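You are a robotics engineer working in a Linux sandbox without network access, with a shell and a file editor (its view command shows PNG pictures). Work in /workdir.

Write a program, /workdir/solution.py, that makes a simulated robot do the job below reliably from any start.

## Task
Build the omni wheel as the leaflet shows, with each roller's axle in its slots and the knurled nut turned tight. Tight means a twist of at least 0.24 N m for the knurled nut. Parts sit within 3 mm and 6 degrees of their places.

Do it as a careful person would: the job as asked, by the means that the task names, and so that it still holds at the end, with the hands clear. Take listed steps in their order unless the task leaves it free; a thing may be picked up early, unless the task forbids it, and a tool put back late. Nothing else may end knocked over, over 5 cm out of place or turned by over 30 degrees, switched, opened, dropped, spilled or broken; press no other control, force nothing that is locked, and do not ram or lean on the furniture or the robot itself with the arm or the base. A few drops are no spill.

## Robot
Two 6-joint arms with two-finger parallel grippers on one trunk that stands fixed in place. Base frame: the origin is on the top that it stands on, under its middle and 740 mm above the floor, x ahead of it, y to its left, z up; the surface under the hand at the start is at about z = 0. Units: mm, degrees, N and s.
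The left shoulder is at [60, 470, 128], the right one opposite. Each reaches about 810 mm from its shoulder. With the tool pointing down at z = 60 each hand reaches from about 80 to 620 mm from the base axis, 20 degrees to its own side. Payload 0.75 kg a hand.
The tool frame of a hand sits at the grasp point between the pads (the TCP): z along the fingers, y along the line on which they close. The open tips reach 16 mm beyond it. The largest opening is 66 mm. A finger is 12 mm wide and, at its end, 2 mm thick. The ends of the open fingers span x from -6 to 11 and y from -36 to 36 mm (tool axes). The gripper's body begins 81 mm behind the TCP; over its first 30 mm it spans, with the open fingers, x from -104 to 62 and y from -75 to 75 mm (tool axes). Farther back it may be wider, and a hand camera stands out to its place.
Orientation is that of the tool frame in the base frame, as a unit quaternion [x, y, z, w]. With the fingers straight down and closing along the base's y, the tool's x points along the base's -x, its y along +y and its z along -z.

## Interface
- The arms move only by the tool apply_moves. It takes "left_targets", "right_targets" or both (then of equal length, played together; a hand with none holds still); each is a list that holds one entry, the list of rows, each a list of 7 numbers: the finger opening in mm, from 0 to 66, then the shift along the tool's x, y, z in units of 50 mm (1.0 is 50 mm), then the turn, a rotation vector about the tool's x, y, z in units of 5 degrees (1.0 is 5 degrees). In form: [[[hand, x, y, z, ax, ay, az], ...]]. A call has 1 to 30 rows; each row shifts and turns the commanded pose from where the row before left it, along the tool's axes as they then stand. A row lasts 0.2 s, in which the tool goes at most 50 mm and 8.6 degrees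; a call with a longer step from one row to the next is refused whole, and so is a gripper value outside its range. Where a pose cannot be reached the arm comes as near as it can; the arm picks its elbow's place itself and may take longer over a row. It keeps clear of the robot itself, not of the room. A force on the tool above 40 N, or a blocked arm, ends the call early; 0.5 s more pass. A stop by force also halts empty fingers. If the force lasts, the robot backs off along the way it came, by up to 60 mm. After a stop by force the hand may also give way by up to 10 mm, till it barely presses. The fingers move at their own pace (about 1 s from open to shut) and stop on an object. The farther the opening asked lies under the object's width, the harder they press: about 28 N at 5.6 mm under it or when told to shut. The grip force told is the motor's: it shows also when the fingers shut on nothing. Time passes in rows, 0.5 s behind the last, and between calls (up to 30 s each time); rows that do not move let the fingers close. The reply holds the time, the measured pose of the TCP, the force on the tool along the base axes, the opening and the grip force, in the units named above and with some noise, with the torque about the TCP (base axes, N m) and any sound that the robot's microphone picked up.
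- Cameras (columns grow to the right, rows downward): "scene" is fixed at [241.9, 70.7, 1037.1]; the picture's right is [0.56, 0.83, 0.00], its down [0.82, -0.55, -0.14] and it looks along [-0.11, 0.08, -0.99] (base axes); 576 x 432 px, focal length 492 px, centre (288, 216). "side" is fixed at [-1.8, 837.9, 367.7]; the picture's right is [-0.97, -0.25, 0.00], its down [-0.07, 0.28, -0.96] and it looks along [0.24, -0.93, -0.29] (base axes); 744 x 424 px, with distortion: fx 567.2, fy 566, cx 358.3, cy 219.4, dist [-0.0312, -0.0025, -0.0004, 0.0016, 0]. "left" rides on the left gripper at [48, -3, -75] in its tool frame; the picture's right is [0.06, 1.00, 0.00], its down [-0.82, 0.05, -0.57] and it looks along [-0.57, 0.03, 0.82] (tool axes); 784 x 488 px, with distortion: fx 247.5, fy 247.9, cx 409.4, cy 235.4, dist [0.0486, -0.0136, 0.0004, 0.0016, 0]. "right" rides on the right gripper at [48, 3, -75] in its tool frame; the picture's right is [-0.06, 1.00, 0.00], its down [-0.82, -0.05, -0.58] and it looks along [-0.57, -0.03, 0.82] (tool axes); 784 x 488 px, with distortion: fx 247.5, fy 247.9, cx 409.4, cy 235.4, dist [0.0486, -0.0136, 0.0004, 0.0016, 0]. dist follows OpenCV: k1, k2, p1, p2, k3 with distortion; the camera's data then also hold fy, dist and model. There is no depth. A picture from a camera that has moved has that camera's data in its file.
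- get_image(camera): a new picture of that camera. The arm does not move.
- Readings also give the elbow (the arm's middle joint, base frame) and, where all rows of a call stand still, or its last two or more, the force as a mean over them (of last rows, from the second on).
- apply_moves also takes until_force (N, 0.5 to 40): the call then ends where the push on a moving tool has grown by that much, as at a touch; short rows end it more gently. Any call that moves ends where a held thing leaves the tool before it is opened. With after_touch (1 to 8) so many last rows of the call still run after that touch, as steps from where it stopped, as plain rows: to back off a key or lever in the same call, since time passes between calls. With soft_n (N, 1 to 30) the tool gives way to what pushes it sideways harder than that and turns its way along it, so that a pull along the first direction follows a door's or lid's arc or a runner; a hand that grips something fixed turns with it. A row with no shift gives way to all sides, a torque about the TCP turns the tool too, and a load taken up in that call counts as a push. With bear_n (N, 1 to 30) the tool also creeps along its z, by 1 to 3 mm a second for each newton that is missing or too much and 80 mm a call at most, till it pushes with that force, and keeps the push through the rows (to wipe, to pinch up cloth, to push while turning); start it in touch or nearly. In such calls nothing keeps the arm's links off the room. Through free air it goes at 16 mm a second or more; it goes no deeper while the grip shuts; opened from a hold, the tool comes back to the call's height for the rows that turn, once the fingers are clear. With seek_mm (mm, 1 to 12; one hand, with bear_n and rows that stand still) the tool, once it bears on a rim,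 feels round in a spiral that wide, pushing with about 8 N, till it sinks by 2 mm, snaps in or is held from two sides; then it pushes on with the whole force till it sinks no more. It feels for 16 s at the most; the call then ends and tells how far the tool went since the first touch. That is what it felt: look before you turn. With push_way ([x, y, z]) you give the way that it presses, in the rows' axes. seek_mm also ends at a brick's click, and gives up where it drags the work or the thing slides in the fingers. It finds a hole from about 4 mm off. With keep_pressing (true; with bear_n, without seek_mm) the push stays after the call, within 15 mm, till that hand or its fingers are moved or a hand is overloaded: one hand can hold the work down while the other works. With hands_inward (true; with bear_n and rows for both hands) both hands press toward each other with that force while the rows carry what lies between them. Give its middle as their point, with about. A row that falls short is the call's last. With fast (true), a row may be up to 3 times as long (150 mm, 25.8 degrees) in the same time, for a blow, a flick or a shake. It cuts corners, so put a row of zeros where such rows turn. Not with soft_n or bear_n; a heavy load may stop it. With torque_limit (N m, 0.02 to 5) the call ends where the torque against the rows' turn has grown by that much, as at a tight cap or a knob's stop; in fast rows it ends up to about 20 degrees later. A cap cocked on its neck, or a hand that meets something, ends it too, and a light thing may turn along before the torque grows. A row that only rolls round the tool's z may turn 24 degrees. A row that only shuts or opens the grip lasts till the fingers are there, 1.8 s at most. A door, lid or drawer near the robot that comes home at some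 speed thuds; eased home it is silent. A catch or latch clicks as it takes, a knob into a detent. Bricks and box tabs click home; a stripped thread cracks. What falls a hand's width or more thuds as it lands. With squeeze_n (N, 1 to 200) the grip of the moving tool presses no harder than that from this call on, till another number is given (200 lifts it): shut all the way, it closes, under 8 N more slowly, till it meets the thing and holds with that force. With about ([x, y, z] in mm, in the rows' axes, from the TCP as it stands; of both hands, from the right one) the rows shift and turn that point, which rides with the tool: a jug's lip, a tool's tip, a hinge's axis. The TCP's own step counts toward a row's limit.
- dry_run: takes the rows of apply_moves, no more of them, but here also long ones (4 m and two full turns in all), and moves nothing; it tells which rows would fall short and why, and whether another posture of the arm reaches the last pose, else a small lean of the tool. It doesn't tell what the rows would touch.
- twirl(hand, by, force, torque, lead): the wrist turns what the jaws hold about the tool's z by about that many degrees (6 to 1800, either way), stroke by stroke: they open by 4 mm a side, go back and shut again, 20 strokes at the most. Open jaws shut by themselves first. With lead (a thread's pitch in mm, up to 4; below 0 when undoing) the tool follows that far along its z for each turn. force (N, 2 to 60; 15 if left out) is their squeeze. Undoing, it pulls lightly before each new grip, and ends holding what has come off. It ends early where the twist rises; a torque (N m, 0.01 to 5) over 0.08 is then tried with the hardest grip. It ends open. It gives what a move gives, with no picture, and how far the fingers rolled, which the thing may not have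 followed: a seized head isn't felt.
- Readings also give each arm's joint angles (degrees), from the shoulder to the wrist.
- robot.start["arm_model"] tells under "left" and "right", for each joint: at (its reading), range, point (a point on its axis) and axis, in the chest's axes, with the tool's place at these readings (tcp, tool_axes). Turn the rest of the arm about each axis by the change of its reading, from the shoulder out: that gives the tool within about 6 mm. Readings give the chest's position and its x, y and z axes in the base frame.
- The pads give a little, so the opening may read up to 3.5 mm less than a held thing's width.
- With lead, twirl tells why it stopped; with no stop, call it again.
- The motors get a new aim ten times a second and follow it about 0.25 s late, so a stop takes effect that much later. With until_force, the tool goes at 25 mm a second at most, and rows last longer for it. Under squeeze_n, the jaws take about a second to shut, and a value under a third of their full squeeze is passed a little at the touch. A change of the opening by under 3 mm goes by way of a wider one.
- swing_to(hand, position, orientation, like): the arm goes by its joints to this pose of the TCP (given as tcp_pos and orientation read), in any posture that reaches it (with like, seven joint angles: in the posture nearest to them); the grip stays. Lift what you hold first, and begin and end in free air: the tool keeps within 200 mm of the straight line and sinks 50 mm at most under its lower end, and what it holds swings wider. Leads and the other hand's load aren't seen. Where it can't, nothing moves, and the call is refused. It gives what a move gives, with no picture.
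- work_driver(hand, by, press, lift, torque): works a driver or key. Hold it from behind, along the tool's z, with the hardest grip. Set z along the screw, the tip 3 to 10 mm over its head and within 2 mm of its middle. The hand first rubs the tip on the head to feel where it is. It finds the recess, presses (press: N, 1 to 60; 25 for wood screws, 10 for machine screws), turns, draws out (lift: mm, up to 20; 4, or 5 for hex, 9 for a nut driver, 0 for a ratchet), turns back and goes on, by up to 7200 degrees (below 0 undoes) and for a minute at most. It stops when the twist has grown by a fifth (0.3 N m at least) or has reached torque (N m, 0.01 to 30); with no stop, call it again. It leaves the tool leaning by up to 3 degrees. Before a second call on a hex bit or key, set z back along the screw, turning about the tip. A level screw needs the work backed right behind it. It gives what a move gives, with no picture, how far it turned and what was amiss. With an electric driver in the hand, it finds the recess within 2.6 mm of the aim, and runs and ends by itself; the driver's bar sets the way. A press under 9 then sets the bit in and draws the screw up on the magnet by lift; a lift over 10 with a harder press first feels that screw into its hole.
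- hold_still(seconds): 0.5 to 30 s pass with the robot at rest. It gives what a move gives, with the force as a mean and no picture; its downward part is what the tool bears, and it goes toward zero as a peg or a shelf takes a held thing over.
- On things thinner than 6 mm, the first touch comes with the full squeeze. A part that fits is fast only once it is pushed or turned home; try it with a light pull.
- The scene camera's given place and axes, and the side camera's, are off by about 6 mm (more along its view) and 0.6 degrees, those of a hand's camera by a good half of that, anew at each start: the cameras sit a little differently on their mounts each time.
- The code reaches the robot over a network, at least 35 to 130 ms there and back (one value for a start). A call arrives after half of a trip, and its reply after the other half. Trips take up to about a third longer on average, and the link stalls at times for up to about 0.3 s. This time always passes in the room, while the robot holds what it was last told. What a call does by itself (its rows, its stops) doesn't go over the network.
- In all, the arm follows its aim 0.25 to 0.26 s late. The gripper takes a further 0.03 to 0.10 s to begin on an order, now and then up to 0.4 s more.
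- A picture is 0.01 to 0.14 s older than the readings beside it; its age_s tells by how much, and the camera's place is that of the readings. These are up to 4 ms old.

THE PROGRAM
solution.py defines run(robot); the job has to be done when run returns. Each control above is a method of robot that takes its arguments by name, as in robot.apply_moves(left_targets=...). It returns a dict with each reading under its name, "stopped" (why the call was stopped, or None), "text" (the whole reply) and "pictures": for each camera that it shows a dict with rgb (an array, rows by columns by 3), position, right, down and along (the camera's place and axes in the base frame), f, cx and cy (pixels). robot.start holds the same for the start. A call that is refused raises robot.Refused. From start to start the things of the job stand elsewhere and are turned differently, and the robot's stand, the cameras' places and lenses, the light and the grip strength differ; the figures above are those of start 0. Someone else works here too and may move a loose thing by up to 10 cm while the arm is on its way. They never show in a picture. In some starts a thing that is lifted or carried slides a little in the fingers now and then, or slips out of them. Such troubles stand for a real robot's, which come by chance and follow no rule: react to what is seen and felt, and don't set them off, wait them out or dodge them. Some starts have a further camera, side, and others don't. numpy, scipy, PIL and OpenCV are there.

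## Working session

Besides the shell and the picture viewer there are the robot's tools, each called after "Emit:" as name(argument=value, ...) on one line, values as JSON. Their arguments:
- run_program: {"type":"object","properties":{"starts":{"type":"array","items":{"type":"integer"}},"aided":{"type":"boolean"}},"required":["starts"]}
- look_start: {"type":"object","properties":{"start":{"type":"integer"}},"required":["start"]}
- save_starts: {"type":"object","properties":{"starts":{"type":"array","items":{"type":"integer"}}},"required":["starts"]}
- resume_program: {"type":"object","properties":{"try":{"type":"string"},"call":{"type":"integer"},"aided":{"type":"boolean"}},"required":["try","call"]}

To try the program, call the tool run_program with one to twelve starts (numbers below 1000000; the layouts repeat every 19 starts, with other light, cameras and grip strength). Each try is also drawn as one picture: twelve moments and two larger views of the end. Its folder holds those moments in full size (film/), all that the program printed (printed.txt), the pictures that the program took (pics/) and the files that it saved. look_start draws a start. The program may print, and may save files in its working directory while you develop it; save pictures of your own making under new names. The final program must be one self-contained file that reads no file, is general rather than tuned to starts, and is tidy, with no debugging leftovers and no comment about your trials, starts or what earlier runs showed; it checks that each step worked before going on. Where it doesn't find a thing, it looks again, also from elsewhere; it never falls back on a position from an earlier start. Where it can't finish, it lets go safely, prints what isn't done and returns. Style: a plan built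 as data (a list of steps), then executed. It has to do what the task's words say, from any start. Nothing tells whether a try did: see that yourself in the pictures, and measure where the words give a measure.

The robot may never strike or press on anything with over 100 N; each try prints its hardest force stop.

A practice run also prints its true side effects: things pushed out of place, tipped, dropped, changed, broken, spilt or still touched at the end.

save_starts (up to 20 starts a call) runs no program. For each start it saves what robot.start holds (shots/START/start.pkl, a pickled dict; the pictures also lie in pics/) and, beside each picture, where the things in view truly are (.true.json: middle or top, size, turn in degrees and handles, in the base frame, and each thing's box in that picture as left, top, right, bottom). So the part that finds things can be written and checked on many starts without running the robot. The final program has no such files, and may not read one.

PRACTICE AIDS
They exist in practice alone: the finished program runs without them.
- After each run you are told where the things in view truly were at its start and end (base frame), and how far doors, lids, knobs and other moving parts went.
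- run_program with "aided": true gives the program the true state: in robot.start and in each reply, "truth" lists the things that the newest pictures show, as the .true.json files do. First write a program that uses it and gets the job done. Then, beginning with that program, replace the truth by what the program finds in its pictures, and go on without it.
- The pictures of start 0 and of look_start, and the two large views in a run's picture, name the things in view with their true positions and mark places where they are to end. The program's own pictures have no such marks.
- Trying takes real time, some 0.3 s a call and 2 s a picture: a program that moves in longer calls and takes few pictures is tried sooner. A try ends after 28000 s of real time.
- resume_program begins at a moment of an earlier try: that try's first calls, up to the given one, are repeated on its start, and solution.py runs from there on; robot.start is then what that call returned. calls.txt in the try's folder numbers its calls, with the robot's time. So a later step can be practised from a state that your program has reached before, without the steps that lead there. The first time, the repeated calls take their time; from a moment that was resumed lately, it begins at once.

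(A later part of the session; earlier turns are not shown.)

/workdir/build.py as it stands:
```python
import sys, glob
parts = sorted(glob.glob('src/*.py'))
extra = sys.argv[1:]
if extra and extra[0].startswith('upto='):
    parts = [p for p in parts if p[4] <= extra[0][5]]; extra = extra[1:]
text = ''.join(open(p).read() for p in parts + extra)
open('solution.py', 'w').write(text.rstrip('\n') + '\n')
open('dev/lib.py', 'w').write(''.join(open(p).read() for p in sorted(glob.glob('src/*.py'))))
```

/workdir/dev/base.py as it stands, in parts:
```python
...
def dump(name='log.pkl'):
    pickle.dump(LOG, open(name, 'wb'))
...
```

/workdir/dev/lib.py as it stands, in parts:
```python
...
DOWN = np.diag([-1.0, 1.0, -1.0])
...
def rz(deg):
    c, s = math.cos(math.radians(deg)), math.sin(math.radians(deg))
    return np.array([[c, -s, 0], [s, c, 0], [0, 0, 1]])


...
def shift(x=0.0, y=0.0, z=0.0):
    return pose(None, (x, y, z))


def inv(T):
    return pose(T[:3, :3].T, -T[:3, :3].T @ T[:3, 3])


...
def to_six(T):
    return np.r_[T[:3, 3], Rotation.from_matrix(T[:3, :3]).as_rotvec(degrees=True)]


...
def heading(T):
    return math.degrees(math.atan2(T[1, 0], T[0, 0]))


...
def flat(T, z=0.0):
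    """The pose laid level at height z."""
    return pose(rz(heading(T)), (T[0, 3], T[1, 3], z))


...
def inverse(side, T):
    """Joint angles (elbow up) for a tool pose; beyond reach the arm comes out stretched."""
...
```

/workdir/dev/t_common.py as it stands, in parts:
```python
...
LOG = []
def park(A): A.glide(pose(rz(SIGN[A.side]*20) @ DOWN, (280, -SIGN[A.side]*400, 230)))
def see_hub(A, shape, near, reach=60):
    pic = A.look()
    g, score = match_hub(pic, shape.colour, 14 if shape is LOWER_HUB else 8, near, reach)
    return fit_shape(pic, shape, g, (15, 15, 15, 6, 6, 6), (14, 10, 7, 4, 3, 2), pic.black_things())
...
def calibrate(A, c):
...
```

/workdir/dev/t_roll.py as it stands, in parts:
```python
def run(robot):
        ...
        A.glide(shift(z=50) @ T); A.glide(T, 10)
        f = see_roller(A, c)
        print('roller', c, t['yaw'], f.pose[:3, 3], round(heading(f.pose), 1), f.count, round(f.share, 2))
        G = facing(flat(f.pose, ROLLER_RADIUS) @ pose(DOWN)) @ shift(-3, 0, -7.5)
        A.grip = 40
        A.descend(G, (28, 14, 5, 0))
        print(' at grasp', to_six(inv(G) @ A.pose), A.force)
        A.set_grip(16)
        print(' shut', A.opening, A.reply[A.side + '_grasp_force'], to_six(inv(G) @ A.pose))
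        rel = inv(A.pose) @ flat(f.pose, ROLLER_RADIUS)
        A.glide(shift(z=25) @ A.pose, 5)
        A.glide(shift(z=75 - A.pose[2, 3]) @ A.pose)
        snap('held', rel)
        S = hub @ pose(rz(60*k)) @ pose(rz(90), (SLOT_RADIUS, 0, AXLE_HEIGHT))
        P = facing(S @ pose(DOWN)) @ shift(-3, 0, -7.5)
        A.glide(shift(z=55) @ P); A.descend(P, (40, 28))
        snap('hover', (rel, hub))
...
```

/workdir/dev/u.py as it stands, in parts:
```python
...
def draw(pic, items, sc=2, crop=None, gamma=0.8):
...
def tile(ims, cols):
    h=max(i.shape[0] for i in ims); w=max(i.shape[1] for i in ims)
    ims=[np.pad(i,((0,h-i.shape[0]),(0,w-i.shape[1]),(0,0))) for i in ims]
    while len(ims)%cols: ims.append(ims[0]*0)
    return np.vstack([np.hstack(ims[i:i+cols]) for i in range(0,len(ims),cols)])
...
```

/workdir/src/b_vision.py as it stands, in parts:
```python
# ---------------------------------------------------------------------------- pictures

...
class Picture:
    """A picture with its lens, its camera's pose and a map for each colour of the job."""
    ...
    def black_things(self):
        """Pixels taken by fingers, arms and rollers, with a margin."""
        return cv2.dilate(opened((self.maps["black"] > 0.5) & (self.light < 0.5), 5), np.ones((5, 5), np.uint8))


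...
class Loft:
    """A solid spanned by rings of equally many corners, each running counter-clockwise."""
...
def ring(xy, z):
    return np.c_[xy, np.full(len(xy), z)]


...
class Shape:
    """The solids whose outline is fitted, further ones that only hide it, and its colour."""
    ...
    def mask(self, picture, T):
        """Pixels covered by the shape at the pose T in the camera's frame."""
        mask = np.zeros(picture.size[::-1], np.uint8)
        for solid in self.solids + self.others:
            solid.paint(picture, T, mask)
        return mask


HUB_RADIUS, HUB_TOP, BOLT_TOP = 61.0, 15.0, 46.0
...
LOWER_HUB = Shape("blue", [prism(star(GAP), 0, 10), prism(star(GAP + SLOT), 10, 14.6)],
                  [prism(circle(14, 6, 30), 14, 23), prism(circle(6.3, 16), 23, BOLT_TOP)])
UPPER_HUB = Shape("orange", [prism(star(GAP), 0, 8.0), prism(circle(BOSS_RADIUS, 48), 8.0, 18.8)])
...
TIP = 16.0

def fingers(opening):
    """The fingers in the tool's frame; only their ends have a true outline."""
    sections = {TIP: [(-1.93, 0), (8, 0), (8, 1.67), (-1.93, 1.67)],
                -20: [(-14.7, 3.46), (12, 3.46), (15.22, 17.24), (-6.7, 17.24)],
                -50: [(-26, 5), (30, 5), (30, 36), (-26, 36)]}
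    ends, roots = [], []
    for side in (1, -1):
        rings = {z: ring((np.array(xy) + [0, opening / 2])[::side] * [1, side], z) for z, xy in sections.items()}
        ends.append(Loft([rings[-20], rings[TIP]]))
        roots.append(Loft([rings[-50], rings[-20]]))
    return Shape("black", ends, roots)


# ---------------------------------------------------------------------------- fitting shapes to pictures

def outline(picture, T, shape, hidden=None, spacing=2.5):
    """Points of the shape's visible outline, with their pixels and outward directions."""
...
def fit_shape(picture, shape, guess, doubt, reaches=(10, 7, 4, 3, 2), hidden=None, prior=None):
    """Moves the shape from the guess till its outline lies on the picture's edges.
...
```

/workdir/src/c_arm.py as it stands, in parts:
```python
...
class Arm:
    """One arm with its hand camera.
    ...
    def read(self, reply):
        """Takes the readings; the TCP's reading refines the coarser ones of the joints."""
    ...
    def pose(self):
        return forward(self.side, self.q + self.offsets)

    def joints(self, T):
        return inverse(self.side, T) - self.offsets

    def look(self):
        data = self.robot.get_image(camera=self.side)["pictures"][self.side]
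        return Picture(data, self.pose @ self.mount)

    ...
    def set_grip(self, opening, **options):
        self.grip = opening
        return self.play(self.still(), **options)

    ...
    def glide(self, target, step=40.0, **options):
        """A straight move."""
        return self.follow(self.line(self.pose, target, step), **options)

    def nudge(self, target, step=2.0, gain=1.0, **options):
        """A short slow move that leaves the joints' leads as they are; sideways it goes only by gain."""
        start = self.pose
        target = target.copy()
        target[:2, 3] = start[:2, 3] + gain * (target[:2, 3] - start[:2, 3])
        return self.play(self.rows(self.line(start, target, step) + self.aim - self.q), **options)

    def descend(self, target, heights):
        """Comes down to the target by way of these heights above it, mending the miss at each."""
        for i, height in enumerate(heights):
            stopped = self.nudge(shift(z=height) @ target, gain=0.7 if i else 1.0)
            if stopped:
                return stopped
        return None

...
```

View /workdir/v/a.png

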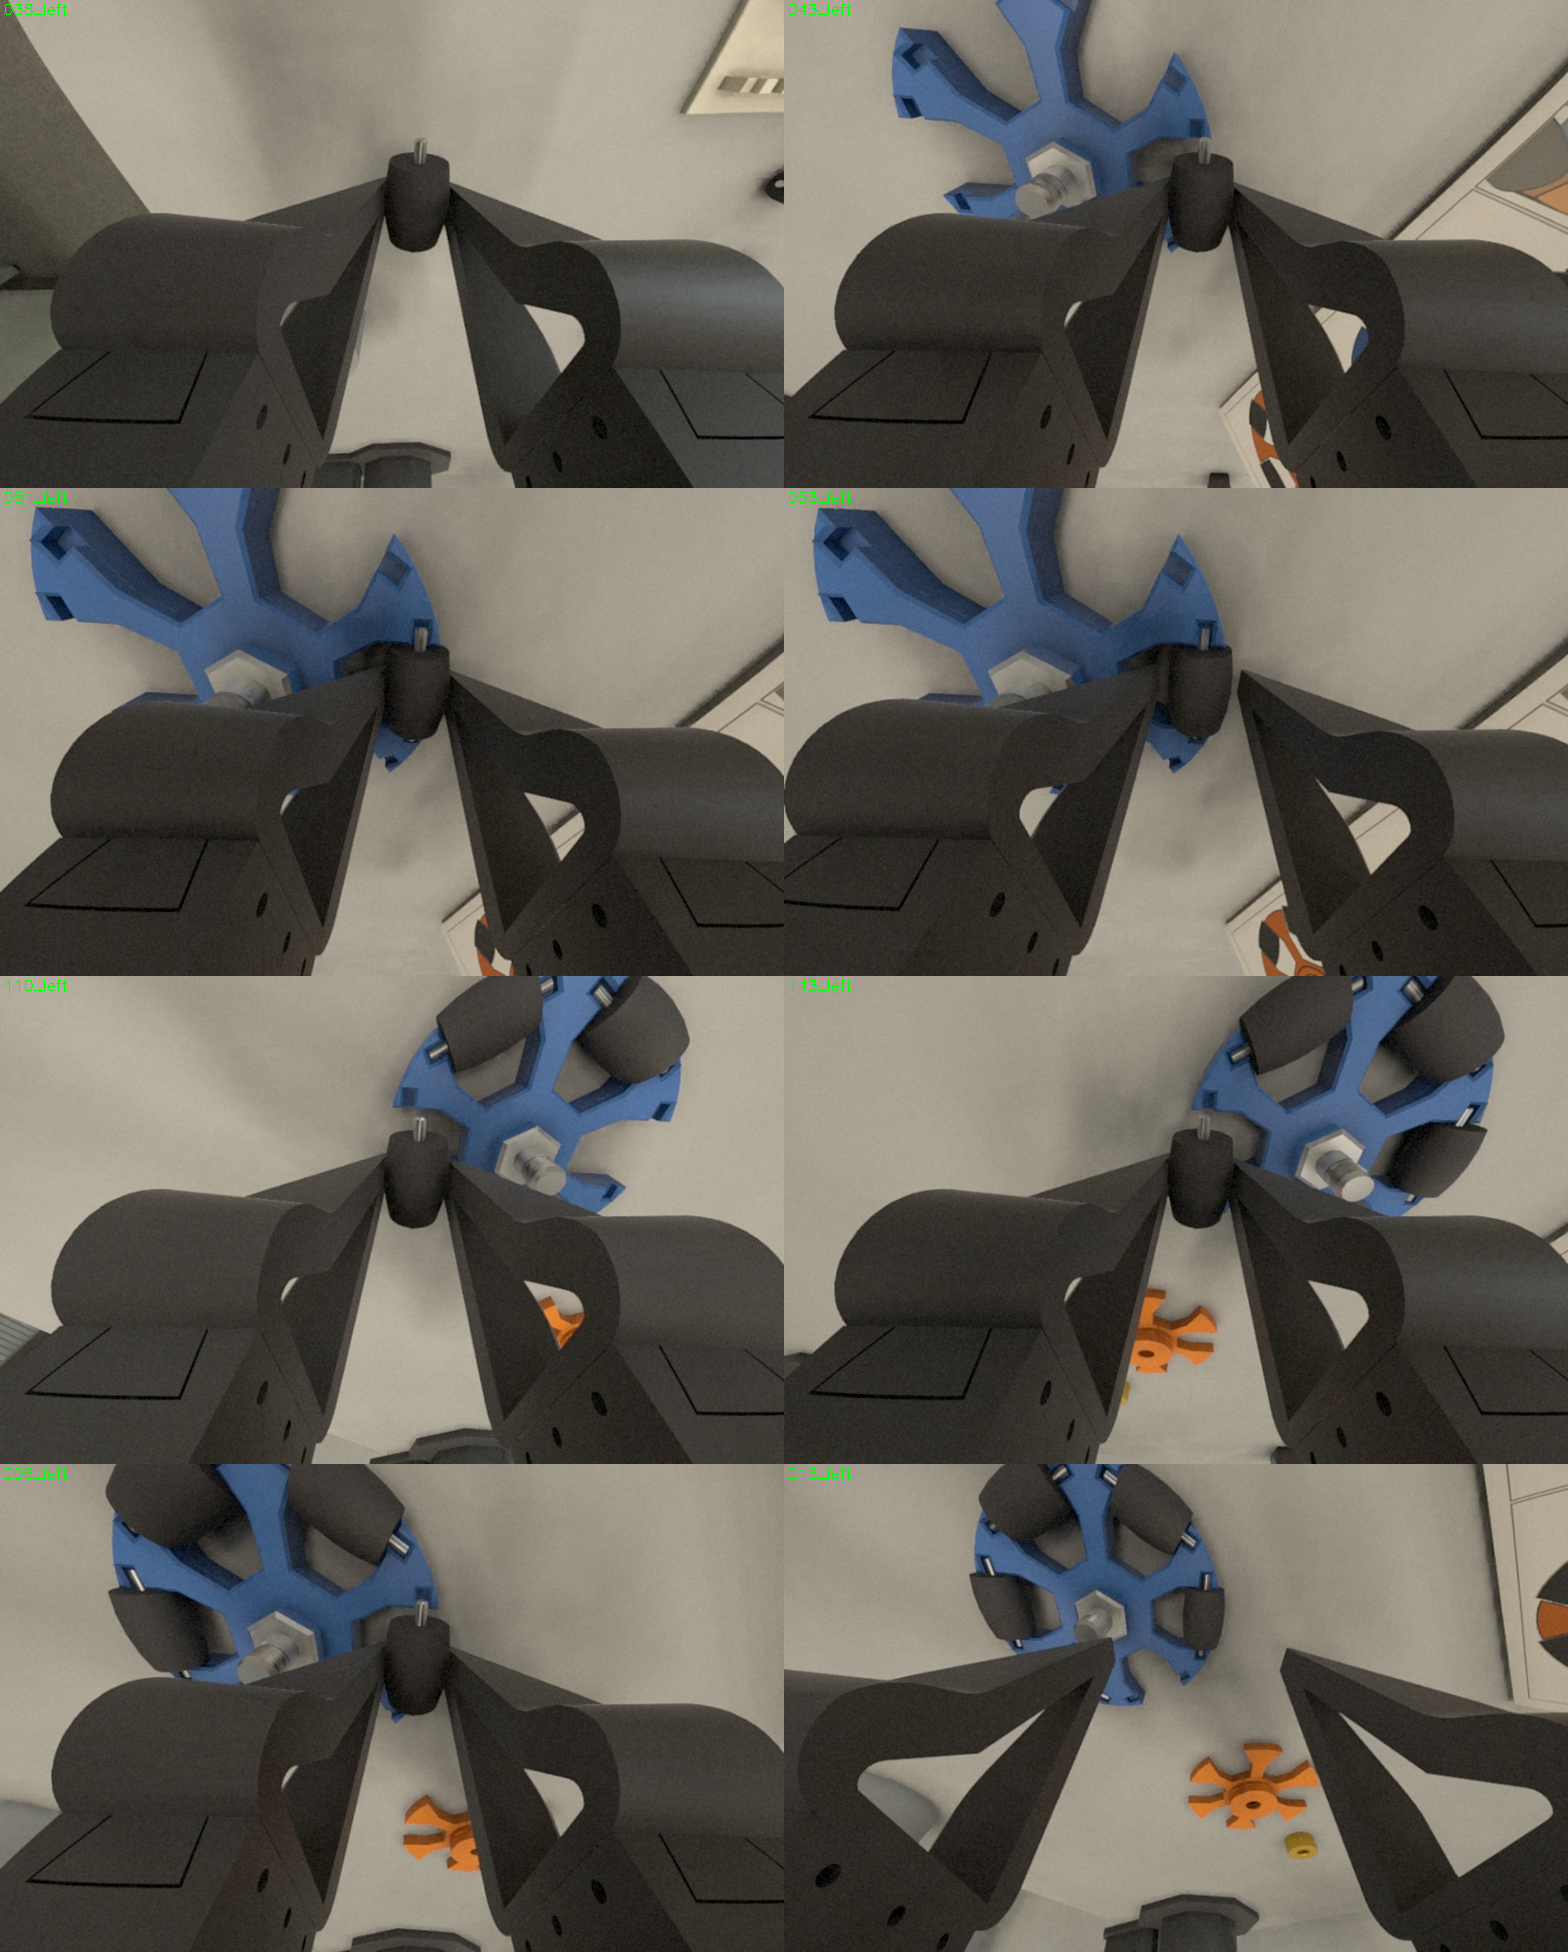

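```bash
cd /workdir && tail -5 runs/010_start4/calls.txt; cat > dev/t_top.py <<'EOF'
def run(robot):
    L, R = Arm(robot, 'left'), Arm(robot, 'right')
    A = R
    def snap(tag, extra=None, cam=None):
        cam = cam or A.side
        r = robot.get_image(camera=cam)
        LOG.append((tag, cam, r['pictures'][cam], A.pose, A.mount, A.opening, extra, r.get('truth')))
        pickle.dump(LOG, open('log.pkl', 'wb'))
    def sync(A):
        T = A.told
        A.read(robot.swing_to(hand=A.side, position=T[:3, 3].tolist(), orientation=Rotation.from_matrix(T[:3, :3]).as_quat().tolist()))
        A.command = T; A.aim = inverse(A.side, T)
        print('sync', to_six(inv(T) @ A.told), A.reply['t'])
    sync(L); sync(R)
    L.glide(pose(DOWN, (700, 300, 230)))
    print(L.reply['stopped'], L.reply['text'][-700:], [k for k in L.reply])
    sync(L); park(L)
    hub = calibrate(A, (323, 8))
    print('hub', hub[:3, 3], heading(hub))
    def turned(T, period):
        return min((T @ pose(rz(a)) for a in range(0, 360, period)), key=lambda t: abs(A.joints(t)[5]))
    A.glide(turned(pose(DOWN, (310, -191, 130)), 10)); A.glide(shift(z=-40) @ A.pose, 10)
    f = see_hub(A, UPPER_HUB, (310, -191))
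    print('upper', f.pose[:3, 3], f.count, f.share)
    U = flat(f.pose)
    G = turned(U @ pose(DOWN, (0, 0, 10.5 + TIP)), 60) @ shift(-2)
    A.grip = 60
    A.descend(G, (28, 14, 5, 0))
    A.set_grip(36)
    print(' shut', A.opening, A.reply[A.side + '_grasp_force'], to_six(inv(G) @ A.pose))
    rel = inv(A.pose) @ U
    A.glide(shift(z=25) @ A.pose, 5); A.glide(shift(z=45) @ A.pose)
    pic = A.look()
    h = fit_shape(pic, UPPER_HUB, A.pose @ rel, (3, 3, 2, 3, 3, 3), (10, 7, 4, 3, 2), pic.black_things())
    print('held', to_six(inv(A.pose @ rel) @ h.pose), h.count, h.share, h.spread)
    rel = inv(A.pose) @ h.pose
    snap('held', rel); snap('held', None, 'side')
    P = min((hub @ pose(rz(a), (0, 0, HUB_TOP)) @ inv(rel) for a in range(0, 360, 60)), key=lambda t: abs(A.joints(t)[5]))
    A.glide(shift(z=60) @ P); A.descend(P, (48, 38))
    snap('hover', (rel, hub))
    for height in (33, 28, 22, 14, 7, 2, 0):
        A.nudge(shift(z=height) @ P, gain=.7)
        print('  ', height, to_six(inv(P) @ A.pose), A.force)
        if height in (33, 22, 7, 0): snap('down', (rel, hub))
    A.set_grip(58)
    A.glide(shift(z=25) @ A.pose, 3); A.grip = 66; A.glide(shift(z=35) @ A.pose)
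    snap('after', (rel, hub)); snap('after', None, 'side')
    A.glide(turned(pose(DOWN, (313, -312, 110)), 10)); A.glide(shift(z=-40) @ A.pose, 10)
    snap('nut')
    print('ARM', repr(A.mount.tolist()), repr(A.offsets.tolist()), repr(hub.tolist()))
EOF
python3 build.py dev/t_common.py dev/t_top.py
```

```text
185 264.5 s apply_moves
186 265.6 s apply_moves
187 265.7 s get_image
188 269.6 s apply_moves
189 272.9 s apply_moves
```

Emit:
resume_program(try="010_start4", call=188, aided=true)

```text
start 4: the program ran to its end; ended at 346 s after 58 calls; force stops 0; side effects: none; picture: runs/011_start4/film.png
truly, at the start (base frame, mm): lower hub middle [323.0, 7.0, 23.0], turned 22.0 degrees; roller middle [93.0, 149.0, 12.0], turned 86.0 degrees; roller middle [336.0, 121.0, 12.0], turned -11.0 degrees; roller middle [191.0, 48.0, 12.0], turned 12.0 degrees; roller middle [345.0, 355.0, 12.0], turned 32.0 degrees; roller middle [203.0, 359.0, 12.0], turned -53.0 degrees; roller middle [424.0, 209.0, 12.0], turned -71.0 degrees; upper hub middle [310.0, -191.0, 10.0], turned -37.0 degrees; knurled nut middle [313.0, -312.0, 8.0], turned 82.0 degrees; roller holder middle [305.0, 230.0, 10.0], turned -90.0 degrees; leaflet middle [587.0, 16.0, 133.0], turned -85.0 degrees; parts bin middle [590.0, 500.0, 63.0], turned -90.0 degrees
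truly, at the end (base frame, mm): lower hub middle [327.0, 6.0, 23.0], turned 21.0 degrees; roller middle [375.0, 25.0, 13.0], turned 112.0 degrees; roller middle [334.0, 58.0, 13.0], turned -9.0 degrees; roller middle [287.0, 39.0, 13.0], turned -129.0 degrees; roller middle [278.0, -13.0, 13.0], turned -69.0 degrees; roller middle [270.0, 330.0, 12.0], turned 68.0 degrees; roller middle [368.0, -26.0, 13.0], turned -129.0 degrees; upper hub middle [251.0, 51.0, 25.0], turned -38.0 degrees; knurled nut middle [313.0, -312.0, 8.0], turned 82.0 degrees; roller holder middle [305.0, 230.0, 10.0], turned -90.0 degrees; tape measure middle [640.0, -440.0, 33.0], turned -65.0 degrees; parts bin middle [590.0, 500.0, 63.0], turned -90.0 degrees; leaflet middle [587.0, 16.0, 133.0], turned -85.0 degrees
35.2]
right_orientation: [-0.173, 0.985, 0.008, 0.013]
right_ft_force: [-0.7, -1.0, 2.3]
right_ft_torque: [-0.01, -0.03, 0.04]
right_opening: 66.0
right_grasp_force: 0.1
right_joint angles: [17.2, -26.9, 0.0, 114.5, 0.7, 90.9, -2.7]
right_elbow: [-18.9, -493.9, 423.0]
left joints allow a turn about the tool's z of: [190.0, -160.0]
chest position: [-0.1, -0.0, 127.9]
chest axes: [[1.0, 0.0, 0.0], [0.0, 1.0, 0.0], [0.0, 0.0, 1.0]] ['stopped', 'text', 't', 'left_tcp_pos', 'left_orientation', 'left_ft_force', 'left_ft_torque', 'left_opening', 'left_grasp_force', 'left_joint angles', 'left_elbow', 'right_tcp_pos', 'right_orientation', 'right_ft_force', 'right_ft_torque', 'right_opening', 'right_grasp_force', 'right_joint angles', 'right_elbow', "left joints allow a turn about the tool's z of", 'chest position', 'chest axes', 'truth', 'pictures']
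sync [-0.08  0.26 19.1  -0.46  2.06  0.  ] 274.9
mount True [ 50.23   0.89 -81.65 -27.14 -28.44  90.24]
144 0.88 0.3 [-0.    0.1   0.05 -4.19 -0.65  0.23]
165 0.93 1.0 [-0.    0.26 -0.22 -4.53 -0.79 -5.48]
221 0.85 1.7 [ 0.    0.35 -0.46 -4.29 -0.5  -5.8 ]
91 0.81 1.7 [ 0.    0.35 -0.46 -4.29 -0.5  -5.8 ]
84 0.97 1.7 [ 0.    0.35 -0.46 -4.29 -0.5  -5.8 ]
hub [262.22  40.35   0.  ] 20.53357559113357
upper [ 320.57 -199.74    0.57] 275 0.9482758620689655
 shut 43.2 32.8 [-0.74 -0.53  0.95 -0.01 -0.29 -0.01]
held [ 0.91  0.43  0.78 -0.15 -0.02  0.09] 561 0.9476351351351351 [0.01 0.01 0.02 0.04 0.05 0.02]
   33 [  0.59   1.66 -33.08  -0.02   0.    -0.21] [ 4.4  9.6 -2.6]
   28 [  0.95   1.24 -30.47  -0.1   -0.54  -0.07] [ 5.7 12.2 -0.9]
   22 [ -0.08  -0.1  -30.82   0.16  -0.89   0.16] [ 1.5  3.5 -1.4]
   14 [ -2.64  -1.16 -26.01   0.24  -1.2    0.2 ] [0.3 1.  2.9]
   7 [-1.27 -1.04 -9.57  0.06 -0.29  0.02] [-4.7 -9.3  4.5]
   2 [-1.38 -1.63 -9.32  0.26 -0.34 -0.13] [-2.7 -6.   8.5]
   0 [-2.57 -2.49 -8.41  0.62 -1.12  0.33] [ 2.5  5.  21.4]
ARM [[-0.05950380862510686, -0.8155217558872773, -0.5756592415949189, 50.22713546752158], [0.9982195954013557, -0.050989833264121875, -0.030946344864159977, 0.8901225687330054], [-0.004115351243962779, -0.5764757606163742, 0.8171038864831753, -81.64537185323766], [0.0, 0.0, 0.0, 1.0]] [2.7069375072713344e-06, 0.34861123779957637, -0.4607705235025851, -4.292281019769025, -0.49901498663207255, -5.798885968374252] [[0.9364668052917446, -0.3507562153215158, 0.0, 262.2243355612141], [0.3507562153215158, 0.9364668052917446, 0.0, 40.34724858713298], [0.0, 0.0, 1.0, 0.0], [0.0, 0.0, 0.0, 1.0]]
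```

```bash
cd /workdir && head -12 runs/011_start4/printed.txt | cut -c1-300; ls runs/011_start4/pics | grep png | tr '\n' ' '; cat > dev/an10.py <<'EOF'
from u import *
LOG=pickle.load(open('runs/010_start4/log.pkl','rb'))
ims=[]
for tag,side,data,P,mount,op,extra,tr in LOG:
    if tag!='hover': continue
    pic=Picture(data,P@mount); rel,hub=extra
    hid=pic.black_things()
    h=fit_shape(pic, LOWER_HUB, hub, (3, 3, 1, .5, .5, 3), (10, 7, 4, 3, 2), hid)
    im=draw(pic,[(LOWER_HUB,h.pose,hid)],1); im[hid>0,2]=140
    ims.append(im[:300])
cv2.imwrite('v/a.png',tile(ims,2))
EOF
python3 dev/an10.py
```

```text
sync [ 0.74  0.77  0.13  0.15  0.21 -0.22] 270.4
sync [ 0.13 -0.06  0.1   0.    0.    0.  ] 271.2
None ion: [0.001, 1.0, 0.001, -0.002]
left_ft_force: [0.7, -0.6, 2.6]
left_ft_torque: [0.1, 0.26, -0.01]
left_opening: 66.0
left_grasp_force: 0.1
left_joint angles: [14.8, 53.9, 0.0, 13.8, 0.0, 112.7, 14.6]
left_elbow: [327.9, 398.9, 257.1]
right_tcp_pos: [271.7, -401.6, 235.2]
right_orientation: [-0.173, 0.985, 0.008, 0.013]
right_ft_force: [-0.7, -1.0, 2.3]
228_right.png 231_right.png 235_right.png 238_right.png 241_right.png 244_right.png 248_right.png 256_right.png 257_right.png 258_side.png 263_right.png 265_right.png 268_right.png 271_right.png 274_right.png 279_right.png 280_side.png 283_right.png 
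```

View /workdir/v/a.png

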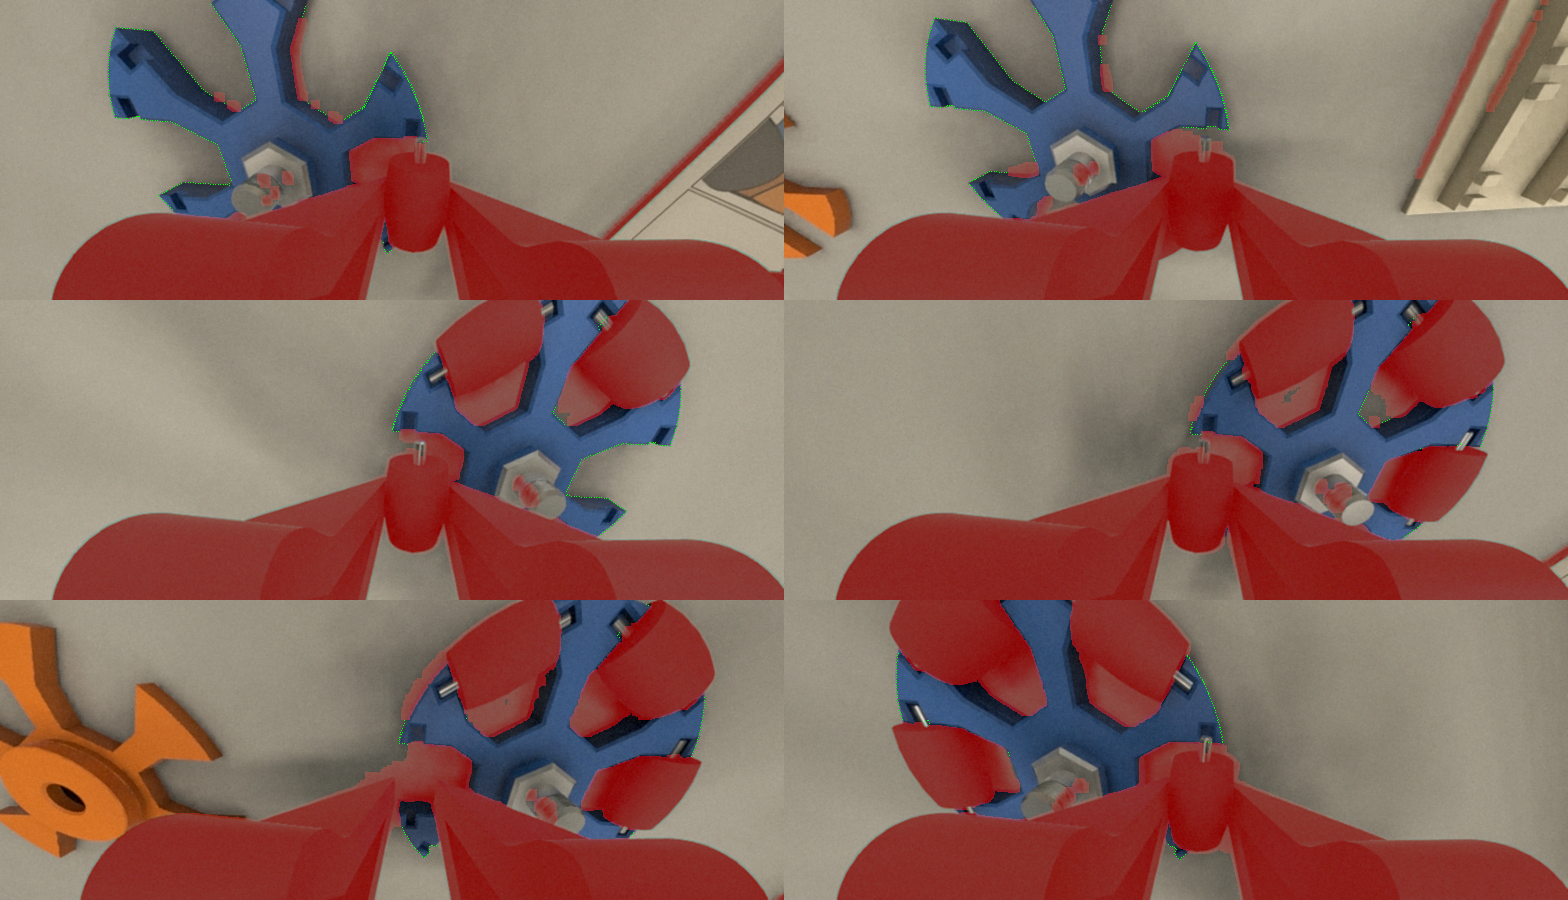

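```bash
cd /workdir && python3 - <<'EOF'
s=open('src/b_vision.py').read()
a=s.index('def fingers(opening):'); b=s.index('# ---------------------------------------------------------------------------- fitting')
s=s[:a]+'''def fingers(opening):
    """The fingers in the tool's frame; only their ends have a true outline."""
    tip = TIP, [(-1.93, 0), (8, 0), (8, 1.67), (-1.93, 1.67)]
    middle = -20, [(-14.7, 3.46), (12, 3.46), (15.22, 17.24), (-6.7, 17.24)]
    root = -52, [(-28, 4), (17, 4), (22, 34), (-28, 34)]
    carriage = [(-30, 16), (26, 16), (26, 52), (-30, 52)]

    def lofts(*sections):
        return [Loft([ring((np.array(xy) + [0, opening / 2])[::side] * [1, side], z) for z, xy in sections])
                for side in (1, -1)]

    return Shape("black", lofts(middle, tip), lofts(root, middle) + lofts((-68, carriage), (-36, carriage)))


'''+s[b:]
open('src/b_vision.py','w').write(s)
EOF
python3 build.py; cat > dev/an10.py <<'EOF'
from u import *
LOG=pickle.load(open('runs/010_start4/log.pkl','rb'))+pickle.load(open('runs/011_start4/log.pkl','rb'))
ims=[]
for i in (1,4,30,-1):
    tag,side,data,P,mount,op,extra,tr=LOG[i]
    pic=Picture(data,P@mount)
    hid=fingers(op).mask(pic,inv(mount))
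    im=draw(pic,[],1,gamma=.5); im[hid>0,2]=140
    ims.append(im)
cv2.imwrite('v/a.png',tile(ims,2))
EOF
python3 dev/an10.py
```

```text
(no output)
```

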